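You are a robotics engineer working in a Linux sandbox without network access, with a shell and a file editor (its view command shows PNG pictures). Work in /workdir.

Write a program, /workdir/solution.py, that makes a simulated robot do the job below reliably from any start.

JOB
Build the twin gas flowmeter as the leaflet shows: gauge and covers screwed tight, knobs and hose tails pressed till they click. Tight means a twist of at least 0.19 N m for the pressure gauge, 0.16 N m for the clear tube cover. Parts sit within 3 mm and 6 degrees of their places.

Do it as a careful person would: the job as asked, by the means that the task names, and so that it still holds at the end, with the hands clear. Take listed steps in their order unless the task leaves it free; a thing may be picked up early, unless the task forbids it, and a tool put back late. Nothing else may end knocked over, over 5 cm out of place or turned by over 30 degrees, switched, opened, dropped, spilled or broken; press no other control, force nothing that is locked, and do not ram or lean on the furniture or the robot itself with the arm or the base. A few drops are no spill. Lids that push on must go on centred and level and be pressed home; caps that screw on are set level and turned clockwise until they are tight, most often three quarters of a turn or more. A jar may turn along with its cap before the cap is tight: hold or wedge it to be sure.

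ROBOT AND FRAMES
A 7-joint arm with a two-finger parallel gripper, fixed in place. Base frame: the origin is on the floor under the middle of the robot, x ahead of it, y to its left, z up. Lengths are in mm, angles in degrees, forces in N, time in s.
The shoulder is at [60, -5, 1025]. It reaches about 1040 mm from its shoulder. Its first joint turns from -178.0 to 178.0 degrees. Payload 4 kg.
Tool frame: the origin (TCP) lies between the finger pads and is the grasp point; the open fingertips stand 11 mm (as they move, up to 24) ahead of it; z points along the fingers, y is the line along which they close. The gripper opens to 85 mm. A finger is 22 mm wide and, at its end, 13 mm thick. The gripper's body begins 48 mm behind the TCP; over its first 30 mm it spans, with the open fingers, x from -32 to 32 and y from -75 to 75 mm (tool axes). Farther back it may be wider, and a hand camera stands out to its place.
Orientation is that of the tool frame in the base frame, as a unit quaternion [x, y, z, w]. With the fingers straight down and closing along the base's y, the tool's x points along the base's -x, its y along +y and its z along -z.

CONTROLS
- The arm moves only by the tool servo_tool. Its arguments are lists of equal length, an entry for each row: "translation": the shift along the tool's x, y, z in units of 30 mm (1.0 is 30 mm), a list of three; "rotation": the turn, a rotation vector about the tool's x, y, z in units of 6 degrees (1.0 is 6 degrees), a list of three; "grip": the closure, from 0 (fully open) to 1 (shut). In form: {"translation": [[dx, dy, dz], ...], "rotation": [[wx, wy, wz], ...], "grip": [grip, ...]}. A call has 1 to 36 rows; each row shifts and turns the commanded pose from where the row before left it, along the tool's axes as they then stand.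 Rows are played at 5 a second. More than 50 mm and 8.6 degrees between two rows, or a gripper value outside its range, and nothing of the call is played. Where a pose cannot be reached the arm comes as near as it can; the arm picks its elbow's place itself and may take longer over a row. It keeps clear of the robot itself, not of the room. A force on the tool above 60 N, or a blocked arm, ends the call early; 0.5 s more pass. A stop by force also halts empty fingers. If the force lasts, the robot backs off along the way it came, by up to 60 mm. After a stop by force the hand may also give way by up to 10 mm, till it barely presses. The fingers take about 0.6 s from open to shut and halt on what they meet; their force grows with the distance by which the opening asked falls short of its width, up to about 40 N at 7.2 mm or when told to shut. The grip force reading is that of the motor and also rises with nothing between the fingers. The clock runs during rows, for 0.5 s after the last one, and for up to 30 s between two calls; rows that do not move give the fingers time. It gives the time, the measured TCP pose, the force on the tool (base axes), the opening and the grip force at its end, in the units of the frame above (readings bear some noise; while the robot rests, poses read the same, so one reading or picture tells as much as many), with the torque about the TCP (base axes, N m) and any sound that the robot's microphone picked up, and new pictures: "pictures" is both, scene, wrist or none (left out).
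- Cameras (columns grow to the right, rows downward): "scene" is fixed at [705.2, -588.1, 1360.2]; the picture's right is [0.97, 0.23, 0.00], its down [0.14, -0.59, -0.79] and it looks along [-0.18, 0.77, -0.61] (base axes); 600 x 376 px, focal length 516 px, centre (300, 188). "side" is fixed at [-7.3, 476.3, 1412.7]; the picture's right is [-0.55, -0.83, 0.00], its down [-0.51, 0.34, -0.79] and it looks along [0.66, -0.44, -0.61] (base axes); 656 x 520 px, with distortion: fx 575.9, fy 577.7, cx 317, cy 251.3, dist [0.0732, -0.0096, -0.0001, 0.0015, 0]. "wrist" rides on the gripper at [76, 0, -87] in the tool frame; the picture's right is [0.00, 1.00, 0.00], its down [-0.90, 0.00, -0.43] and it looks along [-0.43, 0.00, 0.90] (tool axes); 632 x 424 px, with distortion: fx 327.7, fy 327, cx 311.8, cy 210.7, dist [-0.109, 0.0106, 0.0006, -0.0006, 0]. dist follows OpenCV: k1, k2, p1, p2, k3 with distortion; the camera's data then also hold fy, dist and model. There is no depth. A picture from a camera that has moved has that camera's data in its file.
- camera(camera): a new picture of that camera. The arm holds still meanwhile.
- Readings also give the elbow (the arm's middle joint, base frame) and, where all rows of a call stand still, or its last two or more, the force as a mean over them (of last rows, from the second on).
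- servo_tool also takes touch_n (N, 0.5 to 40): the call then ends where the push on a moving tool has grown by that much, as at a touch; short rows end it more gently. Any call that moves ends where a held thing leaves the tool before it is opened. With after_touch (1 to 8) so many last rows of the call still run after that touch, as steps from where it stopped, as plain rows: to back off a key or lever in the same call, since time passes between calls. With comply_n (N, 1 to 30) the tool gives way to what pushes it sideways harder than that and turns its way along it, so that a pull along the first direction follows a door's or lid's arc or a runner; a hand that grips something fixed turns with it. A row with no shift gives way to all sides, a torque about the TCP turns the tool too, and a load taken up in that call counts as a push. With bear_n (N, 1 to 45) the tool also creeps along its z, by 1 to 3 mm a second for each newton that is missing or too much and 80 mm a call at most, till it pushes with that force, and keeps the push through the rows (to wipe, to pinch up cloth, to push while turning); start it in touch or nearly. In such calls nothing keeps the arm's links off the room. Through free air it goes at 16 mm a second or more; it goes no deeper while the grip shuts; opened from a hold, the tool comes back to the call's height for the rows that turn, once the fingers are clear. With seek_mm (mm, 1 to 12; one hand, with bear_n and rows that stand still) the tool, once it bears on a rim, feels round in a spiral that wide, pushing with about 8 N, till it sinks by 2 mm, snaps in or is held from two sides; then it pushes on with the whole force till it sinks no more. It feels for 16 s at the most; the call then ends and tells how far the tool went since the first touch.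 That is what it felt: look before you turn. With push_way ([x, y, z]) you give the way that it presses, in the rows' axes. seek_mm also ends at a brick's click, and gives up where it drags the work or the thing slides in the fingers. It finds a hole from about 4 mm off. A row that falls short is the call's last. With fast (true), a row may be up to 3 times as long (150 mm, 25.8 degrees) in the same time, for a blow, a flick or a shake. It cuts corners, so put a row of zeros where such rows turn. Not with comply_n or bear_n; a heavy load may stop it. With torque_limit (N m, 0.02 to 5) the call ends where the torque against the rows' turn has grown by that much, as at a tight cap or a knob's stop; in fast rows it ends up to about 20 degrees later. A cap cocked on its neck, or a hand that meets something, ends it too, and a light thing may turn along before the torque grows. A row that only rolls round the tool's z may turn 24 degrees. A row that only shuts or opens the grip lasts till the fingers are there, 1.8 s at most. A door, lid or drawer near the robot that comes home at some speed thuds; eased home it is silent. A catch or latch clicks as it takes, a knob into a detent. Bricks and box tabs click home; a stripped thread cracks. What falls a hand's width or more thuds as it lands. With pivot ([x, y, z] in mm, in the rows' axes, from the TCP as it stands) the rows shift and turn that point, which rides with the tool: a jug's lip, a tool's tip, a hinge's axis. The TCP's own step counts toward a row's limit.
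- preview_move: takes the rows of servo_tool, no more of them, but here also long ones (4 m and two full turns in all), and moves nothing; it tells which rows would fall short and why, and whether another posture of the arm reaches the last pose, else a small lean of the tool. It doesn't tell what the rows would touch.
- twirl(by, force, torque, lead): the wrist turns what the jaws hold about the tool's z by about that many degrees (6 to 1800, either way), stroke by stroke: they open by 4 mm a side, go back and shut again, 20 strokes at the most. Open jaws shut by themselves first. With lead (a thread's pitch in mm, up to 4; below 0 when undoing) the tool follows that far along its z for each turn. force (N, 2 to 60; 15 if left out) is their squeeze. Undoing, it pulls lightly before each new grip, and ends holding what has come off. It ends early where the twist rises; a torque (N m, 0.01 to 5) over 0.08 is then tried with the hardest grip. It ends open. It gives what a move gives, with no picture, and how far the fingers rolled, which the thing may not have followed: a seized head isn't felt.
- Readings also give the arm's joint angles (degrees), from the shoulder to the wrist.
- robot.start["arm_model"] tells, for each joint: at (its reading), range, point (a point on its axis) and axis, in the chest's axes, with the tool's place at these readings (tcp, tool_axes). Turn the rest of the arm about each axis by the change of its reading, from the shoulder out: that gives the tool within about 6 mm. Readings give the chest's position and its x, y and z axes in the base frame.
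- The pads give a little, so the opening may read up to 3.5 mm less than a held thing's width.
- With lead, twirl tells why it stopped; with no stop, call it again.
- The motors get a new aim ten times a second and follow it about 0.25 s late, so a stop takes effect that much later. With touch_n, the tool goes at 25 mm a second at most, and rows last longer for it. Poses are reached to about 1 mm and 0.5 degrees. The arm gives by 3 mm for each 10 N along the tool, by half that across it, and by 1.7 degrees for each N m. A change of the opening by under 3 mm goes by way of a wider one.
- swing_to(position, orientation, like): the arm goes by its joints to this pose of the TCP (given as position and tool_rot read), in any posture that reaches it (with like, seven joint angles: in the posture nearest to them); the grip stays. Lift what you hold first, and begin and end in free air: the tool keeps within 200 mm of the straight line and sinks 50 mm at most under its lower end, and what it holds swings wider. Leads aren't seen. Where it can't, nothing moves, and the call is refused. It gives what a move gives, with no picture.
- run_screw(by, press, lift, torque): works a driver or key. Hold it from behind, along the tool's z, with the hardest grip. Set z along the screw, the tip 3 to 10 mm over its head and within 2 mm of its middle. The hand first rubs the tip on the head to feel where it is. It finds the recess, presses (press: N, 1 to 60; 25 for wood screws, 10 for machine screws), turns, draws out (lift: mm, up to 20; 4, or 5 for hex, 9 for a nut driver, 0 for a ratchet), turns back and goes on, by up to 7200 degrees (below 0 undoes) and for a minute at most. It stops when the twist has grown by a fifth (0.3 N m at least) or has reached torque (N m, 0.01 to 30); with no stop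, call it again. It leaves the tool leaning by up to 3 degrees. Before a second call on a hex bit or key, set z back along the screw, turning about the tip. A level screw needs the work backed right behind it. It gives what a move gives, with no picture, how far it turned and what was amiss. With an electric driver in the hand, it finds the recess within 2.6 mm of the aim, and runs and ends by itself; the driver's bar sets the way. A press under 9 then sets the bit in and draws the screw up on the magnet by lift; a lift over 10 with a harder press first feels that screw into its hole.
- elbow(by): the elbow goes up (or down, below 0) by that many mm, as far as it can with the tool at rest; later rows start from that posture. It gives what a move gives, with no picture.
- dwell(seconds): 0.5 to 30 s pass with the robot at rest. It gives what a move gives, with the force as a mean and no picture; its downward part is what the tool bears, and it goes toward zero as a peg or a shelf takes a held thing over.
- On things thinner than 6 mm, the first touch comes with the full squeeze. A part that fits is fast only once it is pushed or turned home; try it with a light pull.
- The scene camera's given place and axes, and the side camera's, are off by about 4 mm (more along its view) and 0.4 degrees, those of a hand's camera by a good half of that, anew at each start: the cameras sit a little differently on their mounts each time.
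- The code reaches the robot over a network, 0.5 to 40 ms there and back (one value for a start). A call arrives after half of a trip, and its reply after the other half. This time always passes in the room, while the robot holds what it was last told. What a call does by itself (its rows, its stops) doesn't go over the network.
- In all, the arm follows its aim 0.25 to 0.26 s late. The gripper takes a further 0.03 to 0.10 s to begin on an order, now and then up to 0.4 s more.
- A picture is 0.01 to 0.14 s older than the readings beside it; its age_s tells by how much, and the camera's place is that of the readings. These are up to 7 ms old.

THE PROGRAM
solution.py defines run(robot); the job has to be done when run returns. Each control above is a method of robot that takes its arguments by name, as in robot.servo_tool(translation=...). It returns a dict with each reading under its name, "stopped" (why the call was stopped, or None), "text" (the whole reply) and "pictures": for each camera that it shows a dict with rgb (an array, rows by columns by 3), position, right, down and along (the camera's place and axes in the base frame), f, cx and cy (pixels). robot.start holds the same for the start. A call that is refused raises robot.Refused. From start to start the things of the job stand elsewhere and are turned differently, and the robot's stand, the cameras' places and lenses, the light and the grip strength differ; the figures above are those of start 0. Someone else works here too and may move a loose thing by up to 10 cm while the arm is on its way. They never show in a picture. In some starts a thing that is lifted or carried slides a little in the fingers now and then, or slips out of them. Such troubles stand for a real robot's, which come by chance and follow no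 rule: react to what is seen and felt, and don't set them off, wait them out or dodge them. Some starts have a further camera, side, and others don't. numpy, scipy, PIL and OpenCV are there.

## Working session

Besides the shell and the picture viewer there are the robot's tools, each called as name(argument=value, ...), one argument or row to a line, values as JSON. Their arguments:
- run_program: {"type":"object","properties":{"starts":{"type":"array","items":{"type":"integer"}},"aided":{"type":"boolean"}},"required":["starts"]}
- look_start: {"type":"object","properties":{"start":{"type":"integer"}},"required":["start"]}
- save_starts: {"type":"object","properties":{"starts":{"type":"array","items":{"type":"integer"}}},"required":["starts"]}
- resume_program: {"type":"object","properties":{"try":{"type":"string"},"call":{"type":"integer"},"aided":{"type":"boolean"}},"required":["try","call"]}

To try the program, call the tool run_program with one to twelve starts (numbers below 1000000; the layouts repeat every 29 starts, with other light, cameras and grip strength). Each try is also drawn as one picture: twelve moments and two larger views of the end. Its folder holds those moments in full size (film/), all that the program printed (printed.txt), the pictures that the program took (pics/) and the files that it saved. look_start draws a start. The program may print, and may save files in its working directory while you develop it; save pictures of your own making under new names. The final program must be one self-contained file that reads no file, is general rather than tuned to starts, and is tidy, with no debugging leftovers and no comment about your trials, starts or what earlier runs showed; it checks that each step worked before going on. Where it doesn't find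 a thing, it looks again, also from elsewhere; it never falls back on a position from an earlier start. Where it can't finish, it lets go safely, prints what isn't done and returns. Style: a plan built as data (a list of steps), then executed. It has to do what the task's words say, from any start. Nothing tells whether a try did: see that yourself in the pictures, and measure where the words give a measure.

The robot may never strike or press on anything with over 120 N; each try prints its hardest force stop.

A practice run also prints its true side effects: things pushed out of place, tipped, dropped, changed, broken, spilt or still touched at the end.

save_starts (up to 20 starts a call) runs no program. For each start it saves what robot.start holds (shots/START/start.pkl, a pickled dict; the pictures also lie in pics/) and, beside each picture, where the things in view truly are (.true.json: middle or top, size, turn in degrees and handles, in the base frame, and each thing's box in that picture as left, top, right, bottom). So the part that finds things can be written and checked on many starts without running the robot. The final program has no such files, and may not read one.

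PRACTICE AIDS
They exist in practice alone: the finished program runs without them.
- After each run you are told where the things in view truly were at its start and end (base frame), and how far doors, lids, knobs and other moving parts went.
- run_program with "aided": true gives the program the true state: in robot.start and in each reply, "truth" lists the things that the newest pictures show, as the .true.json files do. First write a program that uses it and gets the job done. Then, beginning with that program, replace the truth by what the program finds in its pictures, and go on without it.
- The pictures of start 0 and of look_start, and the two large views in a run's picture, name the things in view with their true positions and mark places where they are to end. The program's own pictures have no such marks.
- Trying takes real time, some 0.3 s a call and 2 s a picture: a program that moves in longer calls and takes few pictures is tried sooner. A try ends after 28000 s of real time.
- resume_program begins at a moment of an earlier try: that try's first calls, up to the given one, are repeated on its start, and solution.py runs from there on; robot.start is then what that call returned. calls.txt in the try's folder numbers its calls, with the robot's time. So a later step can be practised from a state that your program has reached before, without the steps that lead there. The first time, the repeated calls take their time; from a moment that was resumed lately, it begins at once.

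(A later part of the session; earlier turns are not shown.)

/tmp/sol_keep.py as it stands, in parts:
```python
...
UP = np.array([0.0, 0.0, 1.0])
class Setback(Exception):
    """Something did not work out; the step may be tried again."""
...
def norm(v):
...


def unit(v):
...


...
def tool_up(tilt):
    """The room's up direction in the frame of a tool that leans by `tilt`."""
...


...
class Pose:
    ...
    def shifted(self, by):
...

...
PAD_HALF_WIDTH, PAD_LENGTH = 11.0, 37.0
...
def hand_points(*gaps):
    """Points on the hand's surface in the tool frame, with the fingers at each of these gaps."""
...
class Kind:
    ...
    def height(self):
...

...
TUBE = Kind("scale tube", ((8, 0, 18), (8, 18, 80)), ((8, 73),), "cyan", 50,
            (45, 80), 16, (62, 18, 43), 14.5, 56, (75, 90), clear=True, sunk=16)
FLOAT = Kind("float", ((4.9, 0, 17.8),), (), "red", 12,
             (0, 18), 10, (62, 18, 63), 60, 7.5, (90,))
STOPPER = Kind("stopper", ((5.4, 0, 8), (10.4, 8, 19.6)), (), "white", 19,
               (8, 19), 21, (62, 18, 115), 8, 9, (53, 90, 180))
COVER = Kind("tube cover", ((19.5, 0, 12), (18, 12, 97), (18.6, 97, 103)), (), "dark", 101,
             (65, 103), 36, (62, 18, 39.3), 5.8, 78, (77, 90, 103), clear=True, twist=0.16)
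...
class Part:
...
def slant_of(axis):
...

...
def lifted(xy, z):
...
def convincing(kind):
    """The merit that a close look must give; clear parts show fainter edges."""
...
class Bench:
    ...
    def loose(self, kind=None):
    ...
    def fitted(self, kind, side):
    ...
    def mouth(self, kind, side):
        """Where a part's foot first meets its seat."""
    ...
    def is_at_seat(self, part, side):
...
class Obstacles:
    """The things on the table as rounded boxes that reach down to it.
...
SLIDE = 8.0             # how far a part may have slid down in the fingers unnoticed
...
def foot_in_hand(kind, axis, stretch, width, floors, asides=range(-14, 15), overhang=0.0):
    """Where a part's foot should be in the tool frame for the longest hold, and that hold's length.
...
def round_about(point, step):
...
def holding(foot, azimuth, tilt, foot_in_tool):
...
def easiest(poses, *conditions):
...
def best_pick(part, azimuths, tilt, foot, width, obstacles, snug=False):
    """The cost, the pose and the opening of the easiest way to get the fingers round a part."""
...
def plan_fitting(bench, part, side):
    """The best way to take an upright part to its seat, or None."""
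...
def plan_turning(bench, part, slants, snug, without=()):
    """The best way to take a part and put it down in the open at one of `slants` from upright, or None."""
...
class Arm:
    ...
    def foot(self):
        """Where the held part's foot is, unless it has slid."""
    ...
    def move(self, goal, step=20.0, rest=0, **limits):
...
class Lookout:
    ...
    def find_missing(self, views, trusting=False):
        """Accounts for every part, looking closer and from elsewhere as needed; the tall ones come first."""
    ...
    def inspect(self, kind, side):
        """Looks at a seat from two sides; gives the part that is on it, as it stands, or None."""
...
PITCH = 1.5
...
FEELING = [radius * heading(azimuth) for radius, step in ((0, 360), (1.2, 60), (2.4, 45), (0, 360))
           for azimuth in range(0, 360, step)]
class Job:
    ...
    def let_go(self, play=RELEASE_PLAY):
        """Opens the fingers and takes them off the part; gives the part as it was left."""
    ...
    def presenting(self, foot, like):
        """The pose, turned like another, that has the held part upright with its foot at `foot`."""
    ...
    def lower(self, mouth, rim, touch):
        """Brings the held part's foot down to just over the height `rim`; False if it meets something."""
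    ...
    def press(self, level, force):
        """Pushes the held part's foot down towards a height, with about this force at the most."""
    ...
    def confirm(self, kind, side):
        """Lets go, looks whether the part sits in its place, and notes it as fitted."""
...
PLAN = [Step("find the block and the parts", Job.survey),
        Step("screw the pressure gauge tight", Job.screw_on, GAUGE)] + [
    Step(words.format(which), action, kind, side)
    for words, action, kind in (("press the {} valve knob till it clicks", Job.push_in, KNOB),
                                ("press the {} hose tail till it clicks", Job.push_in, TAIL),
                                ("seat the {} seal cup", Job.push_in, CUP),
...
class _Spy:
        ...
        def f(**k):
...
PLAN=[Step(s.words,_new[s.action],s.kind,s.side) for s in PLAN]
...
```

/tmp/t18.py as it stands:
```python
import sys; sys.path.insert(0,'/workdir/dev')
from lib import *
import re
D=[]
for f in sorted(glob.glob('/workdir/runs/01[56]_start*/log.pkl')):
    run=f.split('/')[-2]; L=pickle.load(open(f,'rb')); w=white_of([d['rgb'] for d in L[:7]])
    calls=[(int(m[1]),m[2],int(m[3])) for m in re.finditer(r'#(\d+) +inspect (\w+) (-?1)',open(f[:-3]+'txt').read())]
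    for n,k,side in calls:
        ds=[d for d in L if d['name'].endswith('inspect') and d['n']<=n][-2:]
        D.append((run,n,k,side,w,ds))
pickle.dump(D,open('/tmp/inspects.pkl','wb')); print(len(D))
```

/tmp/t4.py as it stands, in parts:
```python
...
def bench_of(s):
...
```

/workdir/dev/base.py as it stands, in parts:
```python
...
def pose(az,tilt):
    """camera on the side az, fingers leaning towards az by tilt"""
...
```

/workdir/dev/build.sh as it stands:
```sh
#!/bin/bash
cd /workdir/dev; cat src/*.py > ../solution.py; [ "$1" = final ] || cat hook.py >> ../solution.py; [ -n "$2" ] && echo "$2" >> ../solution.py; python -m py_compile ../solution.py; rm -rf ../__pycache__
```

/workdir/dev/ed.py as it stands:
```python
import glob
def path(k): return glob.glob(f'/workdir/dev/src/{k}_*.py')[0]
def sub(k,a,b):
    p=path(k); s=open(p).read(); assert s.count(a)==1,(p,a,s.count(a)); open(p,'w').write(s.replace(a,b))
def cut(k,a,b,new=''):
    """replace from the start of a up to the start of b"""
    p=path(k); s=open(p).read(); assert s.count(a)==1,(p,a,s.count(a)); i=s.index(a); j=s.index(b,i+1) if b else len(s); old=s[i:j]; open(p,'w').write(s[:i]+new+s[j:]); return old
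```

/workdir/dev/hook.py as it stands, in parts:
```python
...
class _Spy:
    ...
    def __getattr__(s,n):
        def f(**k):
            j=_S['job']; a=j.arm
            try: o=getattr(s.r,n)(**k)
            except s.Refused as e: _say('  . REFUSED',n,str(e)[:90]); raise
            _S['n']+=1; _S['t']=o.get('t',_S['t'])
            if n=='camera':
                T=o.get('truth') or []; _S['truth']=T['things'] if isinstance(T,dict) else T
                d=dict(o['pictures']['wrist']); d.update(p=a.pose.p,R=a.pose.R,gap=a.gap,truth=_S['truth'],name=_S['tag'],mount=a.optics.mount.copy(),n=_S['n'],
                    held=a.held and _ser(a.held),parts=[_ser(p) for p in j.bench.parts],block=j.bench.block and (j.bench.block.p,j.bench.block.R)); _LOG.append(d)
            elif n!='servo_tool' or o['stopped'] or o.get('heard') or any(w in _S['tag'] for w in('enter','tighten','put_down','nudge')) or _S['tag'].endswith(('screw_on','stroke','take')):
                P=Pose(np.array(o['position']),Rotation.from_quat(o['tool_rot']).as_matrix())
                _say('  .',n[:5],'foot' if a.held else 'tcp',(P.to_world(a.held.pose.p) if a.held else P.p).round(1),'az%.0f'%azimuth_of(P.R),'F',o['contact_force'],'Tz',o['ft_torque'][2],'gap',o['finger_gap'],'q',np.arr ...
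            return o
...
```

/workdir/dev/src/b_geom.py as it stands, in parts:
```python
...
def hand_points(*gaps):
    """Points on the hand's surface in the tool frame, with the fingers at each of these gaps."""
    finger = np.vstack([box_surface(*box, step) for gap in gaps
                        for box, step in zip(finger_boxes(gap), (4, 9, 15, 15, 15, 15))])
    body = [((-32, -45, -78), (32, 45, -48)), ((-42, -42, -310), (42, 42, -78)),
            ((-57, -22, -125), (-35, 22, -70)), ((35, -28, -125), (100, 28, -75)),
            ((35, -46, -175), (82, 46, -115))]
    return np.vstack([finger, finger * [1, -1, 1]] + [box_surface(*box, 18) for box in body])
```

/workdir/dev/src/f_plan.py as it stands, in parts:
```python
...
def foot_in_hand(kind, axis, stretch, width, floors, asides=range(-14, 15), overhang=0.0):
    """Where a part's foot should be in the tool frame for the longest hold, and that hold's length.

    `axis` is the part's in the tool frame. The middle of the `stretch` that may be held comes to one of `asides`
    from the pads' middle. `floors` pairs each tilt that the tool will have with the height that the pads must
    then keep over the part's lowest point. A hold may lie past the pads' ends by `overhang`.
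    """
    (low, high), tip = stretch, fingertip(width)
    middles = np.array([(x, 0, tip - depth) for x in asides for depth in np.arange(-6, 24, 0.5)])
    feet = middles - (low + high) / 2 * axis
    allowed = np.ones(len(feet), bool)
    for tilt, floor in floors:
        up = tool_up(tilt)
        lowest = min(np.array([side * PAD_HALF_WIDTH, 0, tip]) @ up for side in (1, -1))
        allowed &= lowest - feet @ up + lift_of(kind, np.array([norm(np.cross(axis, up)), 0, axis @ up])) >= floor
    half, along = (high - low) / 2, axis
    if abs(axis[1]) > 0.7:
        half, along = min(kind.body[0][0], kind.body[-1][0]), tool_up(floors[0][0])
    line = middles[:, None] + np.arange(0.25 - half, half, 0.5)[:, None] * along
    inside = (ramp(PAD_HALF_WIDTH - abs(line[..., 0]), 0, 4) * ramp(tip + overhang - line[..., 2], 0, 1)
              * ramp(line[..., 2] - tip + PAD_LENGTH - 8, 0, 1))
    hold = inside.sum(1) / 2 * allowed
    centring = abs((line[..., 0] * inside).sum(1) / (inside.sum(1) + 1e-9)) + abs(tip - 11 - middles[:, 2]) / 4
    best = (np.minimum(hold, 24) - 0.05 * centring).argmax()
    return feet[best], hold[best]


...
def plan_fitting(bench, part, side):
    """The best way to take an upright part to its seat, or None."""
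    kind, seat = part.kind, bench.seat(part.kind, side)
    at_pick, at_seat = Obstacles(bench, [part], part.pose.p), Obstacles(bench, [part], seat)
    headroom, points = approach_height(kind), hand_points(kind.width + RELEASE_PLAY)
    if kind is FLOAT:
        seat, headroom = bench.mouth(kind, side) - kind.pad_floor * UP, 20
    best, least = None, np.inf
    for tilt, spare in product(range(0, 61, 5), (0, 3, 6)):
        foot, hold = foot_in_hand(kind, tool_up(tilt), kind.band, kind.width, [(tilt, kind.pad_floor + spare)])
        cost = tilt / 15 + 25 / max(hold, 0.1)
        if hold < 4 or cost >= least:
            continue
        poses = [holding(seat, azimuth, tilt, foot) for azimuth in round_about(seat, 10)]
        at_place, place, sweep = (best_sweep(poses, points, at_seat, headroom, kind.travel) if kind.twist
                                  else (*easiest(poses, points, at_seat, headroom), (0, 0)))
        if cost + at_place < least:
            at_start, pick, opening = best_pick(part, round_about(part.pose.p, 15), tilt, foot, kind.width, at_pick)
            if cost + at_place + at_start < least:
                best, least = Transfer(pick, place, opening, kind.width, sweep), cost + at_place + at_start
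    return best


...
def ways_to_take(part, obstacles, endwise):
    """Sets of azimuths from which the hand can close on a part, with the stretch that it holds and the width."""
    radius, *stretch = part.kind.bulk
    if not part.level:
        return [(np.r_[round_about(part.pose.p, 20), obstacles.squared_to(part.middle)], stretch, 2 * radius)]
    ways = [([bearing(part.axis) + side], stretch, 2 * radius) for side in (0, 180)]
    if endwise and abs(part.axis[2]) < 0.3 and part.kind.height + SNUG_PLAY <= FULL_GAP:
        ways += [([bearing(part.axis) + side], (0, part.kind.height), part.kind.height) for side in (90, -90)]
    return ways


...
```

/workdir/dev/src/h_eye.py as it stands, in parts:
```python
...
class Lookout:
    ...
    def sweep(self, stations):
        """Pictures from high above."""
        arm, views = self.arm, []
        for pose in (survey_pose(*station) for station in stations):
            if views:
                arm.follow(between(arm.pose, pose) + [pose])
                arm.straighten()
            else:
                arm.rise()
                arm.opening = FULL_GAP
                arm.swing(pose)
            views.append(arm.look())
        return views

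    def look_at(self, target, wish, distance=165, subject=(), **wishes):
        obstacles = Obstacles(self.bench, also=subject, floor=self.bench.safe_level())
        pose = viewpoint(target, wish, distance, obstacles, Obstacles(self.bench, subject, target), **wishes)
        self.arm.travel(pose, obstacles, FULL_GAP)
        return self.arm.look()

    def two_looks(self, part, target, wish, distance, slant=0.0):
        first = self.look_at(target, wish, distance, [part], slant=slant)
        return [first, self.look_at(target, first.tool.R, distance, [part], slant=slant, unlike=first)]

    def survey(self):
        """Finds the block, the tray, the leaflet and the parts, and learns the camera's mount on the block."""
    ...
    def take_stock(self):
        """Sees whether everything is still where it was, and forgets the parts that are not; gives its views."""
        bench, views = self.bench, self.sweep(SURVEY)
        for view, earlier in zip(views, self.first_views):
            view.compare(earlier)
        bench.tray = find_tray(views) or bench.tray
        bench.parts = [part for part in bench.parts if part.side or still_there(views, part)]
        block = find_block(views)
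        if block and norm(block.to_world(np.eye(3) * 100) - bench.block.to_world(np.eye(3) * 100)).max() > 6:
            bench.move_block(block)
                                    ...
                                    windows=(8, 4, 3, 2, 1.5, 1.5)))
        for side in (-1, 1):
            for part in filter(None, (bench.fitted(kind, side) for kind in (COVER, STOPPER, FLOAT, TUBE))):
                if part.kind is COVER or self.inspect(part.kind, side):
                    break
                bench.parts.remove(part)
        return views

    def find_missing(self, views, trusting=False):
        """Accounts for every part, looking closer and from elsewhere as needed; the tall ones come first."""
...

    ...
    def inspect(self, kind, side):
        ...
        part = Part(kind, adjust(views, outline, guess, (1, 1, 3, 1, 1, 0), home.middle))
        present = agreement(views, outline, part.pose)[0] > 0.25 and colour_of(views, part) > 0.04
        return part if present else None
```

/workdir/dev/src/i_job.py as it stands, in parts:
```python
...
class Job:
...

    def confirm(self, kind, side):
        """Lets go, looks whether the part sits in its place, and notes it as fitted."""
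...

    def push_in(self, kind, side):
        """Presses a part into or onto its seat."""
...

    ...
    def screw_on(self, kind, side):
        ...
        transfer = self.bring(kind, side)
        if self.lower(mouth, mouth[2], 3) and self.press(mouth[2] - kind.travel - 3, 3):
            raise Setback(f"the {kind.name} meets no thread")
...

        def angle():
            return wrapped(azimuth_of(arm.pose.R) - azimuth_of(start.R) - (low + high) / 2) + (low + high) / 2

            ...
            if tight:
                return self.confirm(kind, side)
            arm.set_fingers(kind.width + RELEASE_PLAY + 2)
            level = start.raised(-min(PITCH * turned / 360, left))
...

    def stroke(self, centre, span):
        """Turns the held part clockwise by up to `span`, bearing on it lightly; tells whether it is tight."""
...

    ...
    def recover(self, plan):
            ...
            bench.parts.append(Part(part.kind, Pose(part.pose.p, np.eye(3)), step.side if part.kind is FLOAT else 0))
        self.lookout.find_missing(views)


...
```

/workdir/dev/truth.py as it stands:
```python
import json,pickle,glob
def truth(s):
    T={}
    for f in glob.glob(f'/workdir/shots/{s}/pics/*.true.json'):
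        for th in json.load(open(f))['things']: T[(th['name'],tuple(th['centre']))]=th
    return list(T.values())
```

View /workdir/v/a.png

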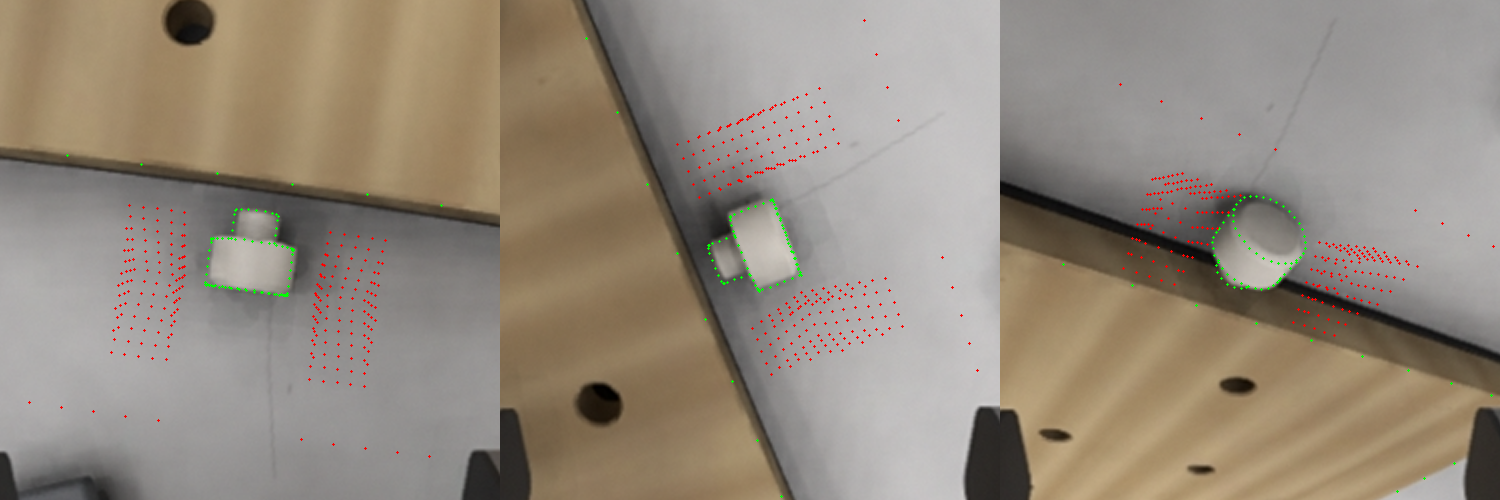

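```bash
cd /workdir/dev; python - <<'E'
from ed import *
sub('b','''    body = [((-32, -45, -78), (32, 45, -48)), ((-42, -42, -310), (42, 42, -78)),
            ((-57, -22, -125), (-35, 22, -70)), ((35, -28, -125), (100, 28, -75)),
            ((35, -46, -175), (82, 46, -115))]''','''    body = [((-35, -50, -78), (35, 50, -46)), ((-46, -54, -310), (46, 54, -78)),
            ((-61, -26, -125), (-35, 26, -68)), ((35, -32, -125), (103, 32, -72)),
            ((35, -50, -175), (86, 50, -112))]''')
sub('f','''    allowed = np.ones(len(feet), bool)
''','''    spine = feet[:, None] + np.linspace(0, kind.height, 12)[:, None] * axis
    allowed = ((abs(spine[..., 0]) > 22) | (spine[..., 2] > tip - PAD_LENGTH - 8)).all(1)       # clear of the links
''')
sub('f','''    if not part.level:
        return [(np.r_''','''    if part.upright and part.kind.clear:
        stretch = part.kind.band
    if not part.level:
        return [(np.r_''')
cut('h','''        for side in (-1, 1):
            for part in filter''','''    def find_missing''','''        return views

    def check_column(self, side):
        """Sees whether the top part over a seal cup is still there, and forgets those that have come off."""
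        bench = self.bench
        if bench.fitted(COVER, side) or any(bench.is_at_seat(part, side) for part in bench.loose()):
            return
        for part in filter(None, (bench.fitted(kind, side) for kind in (STOPPER, FLOAT, TUBE))):
            if self.inspect(part.kind, side):
                return
            bench.parts.remove(part)

''')
sub('h',"part.pose)[0] > 0.25 and","part.pose)[0] > 0.9 * convincing(kind) and")
sub('i','''        self.lookout.find_missing(views)
''','''        for side in (-1, 1):
            self.lookout.check_column(side)
        self.lookout.find_missing(views)
''')
cut('i','    def confirm','    def push_in','''    def confirm(self, kind, side, run_down=False):
        """Lets go, looks whether the part sits in its place, and notes it as fitted.

        A part that has been `run_down` its whole thread is known to be at the right height.
        """
        self.let_go()
        seat, part = self.bench.seat(kind, side), self.lookout.inspect(kind, side)
        if not (part and norm((part.pose.p - seat)[:2]) <= 3 and slant_of(part.axis) <= 6
                and (run_down or part.pose.p[2] <= seat[2] + 2.5)):
            raise Setback(f"the {kind.name} does not sit in its place")
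        self.bench.parts.append(Part(kind, Pose(seat, np.eye(3)), side))

''')
cut('i','''        if self.lower(mouth, mouth[2], 3) and''','''        def angle''','''        self.set_on(mouth)
        (low, high), rim = transfer.sweep, min(arm.foot[2], mouth[2])
        start, left = self.presenting(lifted(mouth[:2], rim), transfer.place), kind.travel + rim - mouth[2]

''')
sub('i',"return self.confirm(kind, side)\n            arm.set","return self.confirm(kind, side, PITCH * turned / 360 > kind.travel - 2)\n            arm.set")
sub('i','''    def stroke(self''','''    def set_on(self, mouth):
        """Lowers the held part on to its thread, giving way to what it rubs against or lands on."""
        arm, kind, aim = self.arm, self.arm.held.kind, mouth
        for offset in FEELING:
            if self.lower(aim, mouth[2], 3) and self.press(mouth[2] - kind.travel - 3, 3):
                raise Setback(f"the {kind.name} meets no thread")
            if arm.foot[2] < mouth[2] + SLIDE + 2:
                return
            push = arm.force * [1, 1, 0]
            way = 1.5 * unit(push) * (norm(push) > 2.5)
            aim = arm.foot + way if way.any() else mouth + offset
            if not arm.move(arm.pose.shifted(way + 5 * UP), 2, touch_n=10):
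                return
        raise Setback(f"the {kind.name} does not reach its thread")

    def stroke(self''')
E
sed -i "s/'Tz',o\['ft_torque'\]\[2\]/'Tz',o['ft_torque'][2],o['ft_torque'][:2] if o['stopped'] else ''/" hook.py
./build.sh dev; cat /tmp/t4.py; cd /tmp; sed -i 's/for kk in \[k\]+.*:/for kk in [k]+[TUBE]*(k is CUP)+[TAIL,CUP]*(k is KNOB)+[KNOB]*(k is GAUGE):/' t19.py; python t19.py | grep False
cd /workdir/dev; for r in ../runs/016*; do r=$(basename $r); echo $r sight $(./lg $r ' sight' | grep -o 'm[0-9.]*$\|m[0-9.]* ' | sort | head -1) enter $(./lg $r . | awk '/ carry /{n=0} /STOP/{n++} / enter /{printf "%d ",n}'); done
```

```text
from t13 import *
from truth import truth
def bench_of(s):
    T=truth(s); tu=[t for t in T if 'scale' in t['name']]; R=turn('z',tu[0]['yaw']); c=lifted(np.mean([t['centre'][:2] for t in tu],0),740.)+R@OFF
    b=Bench(true_block(T),Pose(c,R@turn('z',ROT)))
    for t in T:
        if t['name'] in NAMES:
            k=NAMES[t['name']]; ax=UP if t['tilt']==0 else -UP if t['tilt']>150 else heading(t['yaw']); xy=np.array(t['centre'][:2])
            b.parts.append(Part(k,resting(k,ax,xy,b.ground(xy)-k.sunk,k.height/2)))
    b.note_table(); return b
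b=bench_load('015_start9'); T=truth(9); tu=[t for t in T if 'scale' in t['name']]; R=turn('z',tu[0]['yaw'])
OFF=R.T@(b.tray.p-lifted(np.mean([t['centre'][:2] for t in tu],0),740.)); ROT=90*round((bearing(b.tray.R[:,0])-tu[0]['yaw'])/90)
if __name__=='__main__':
  for s in map(int,sys.argv[1:]):
    b=bench_of(s); o=[]; t0=time.time()
    for st in PLAN[1:]:
        if not b.loose(st.kind): o.append('none'); continue
        p=max(b.loose(st.kind), key=lambda p: p.upright * 500 + norm(p.pose.p - b.seat(st.kind, -st.side)) - norm(p.pose.p - b.seat(st.kind, st.side)))
        if not(p.upright and plan_fitting(b,p,st.side)):
            r=simulate(b,p); o.append(st.kind.name[-5:]+':'+re.sub(r'az-?\d+ ','',r)+('' if plan_fitting(b,p,st.side) else ' NOFIT'))
        p.pose=Pose(b.seat(st.kind,st.side),np.eye(3)); p.side=st.side
    print(s,*o,'%.0fs'%(time.time()-t0),flush=True)
('hose tail', False) 36 lat 1.1 dz [-3.4 -2.   9.2] sl 0.9 agr [0.03 0.08 0.09 0.14 0.18] col [0. 0. 0. 0.]
('scale tube', False) 39 lat 1.2 dz [-4.1 -2.7 10.2] sl 1.5 agr [-0.01  0.03  0.15  0.22  0.25] col [0.   0.   0.04 0.28]
('seal cup', False) 39 lat 0.8 dz [-3.3  6.1  9. ] sl 1.0 agr [0.05 0.09 0.14 0.23 0.25] col [0.07 0.12 0.16 0.31]
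('stopper', False) 1 lat 0.4 dz [2.3 2.3 2.3] sl 0.2 agr [0.11 0.11 0.11 0.11 0.11] col [0.25 0.25 0.25 0.25]
('valve knob', False) 18 lat 0.8 dz [-1.2  3.9  7.2] sl 0.4 agr [-0.    0.    0.03  0.07  0.09] col [0. 0. 0. 0.]
016_start31 sight m0.53 enter 2 2 2 2 2 2 2 2 0 0 2 2
016_start32 sight m0.47 enter 2 2 2 2 2 1 2 2 0 0 2 1
016_start35 sight m0.35 enter 2 2 2 2 2 2 2 2 0 0 2 2
016_start38 sight m0.44 enter 2 1 1 2 2 2 2 2 0 0 1 1
016_start39 sight m0.41 enter 2 2 2 4 2 2 2 2 0 0 1 2
016_start41 sight m0.43 enter 2 1 2 2 2 2 2 1 0 0 2 1
016_start43 sight m0.45 enter 2 2 2 2 2 2 2 2 0
016_start44 sight m0.46 enter 2 2 2 2 2 2 2 2 0 0 2 2
016_start45 sight m0.43 enter 4 1 5 1 10 2 3 2 0 0 1 1
016_start46 sight m0.45 enter 2 1 2 2 2 2 2 2 0 0 1 2
016_start50 sight m0.48 enter 2 2 1 2 2 2 2 2 0 0 2 2
016_start57 sight m0.43 enter 2 2 8 2 2 2 2 2 0 0 2 2
```

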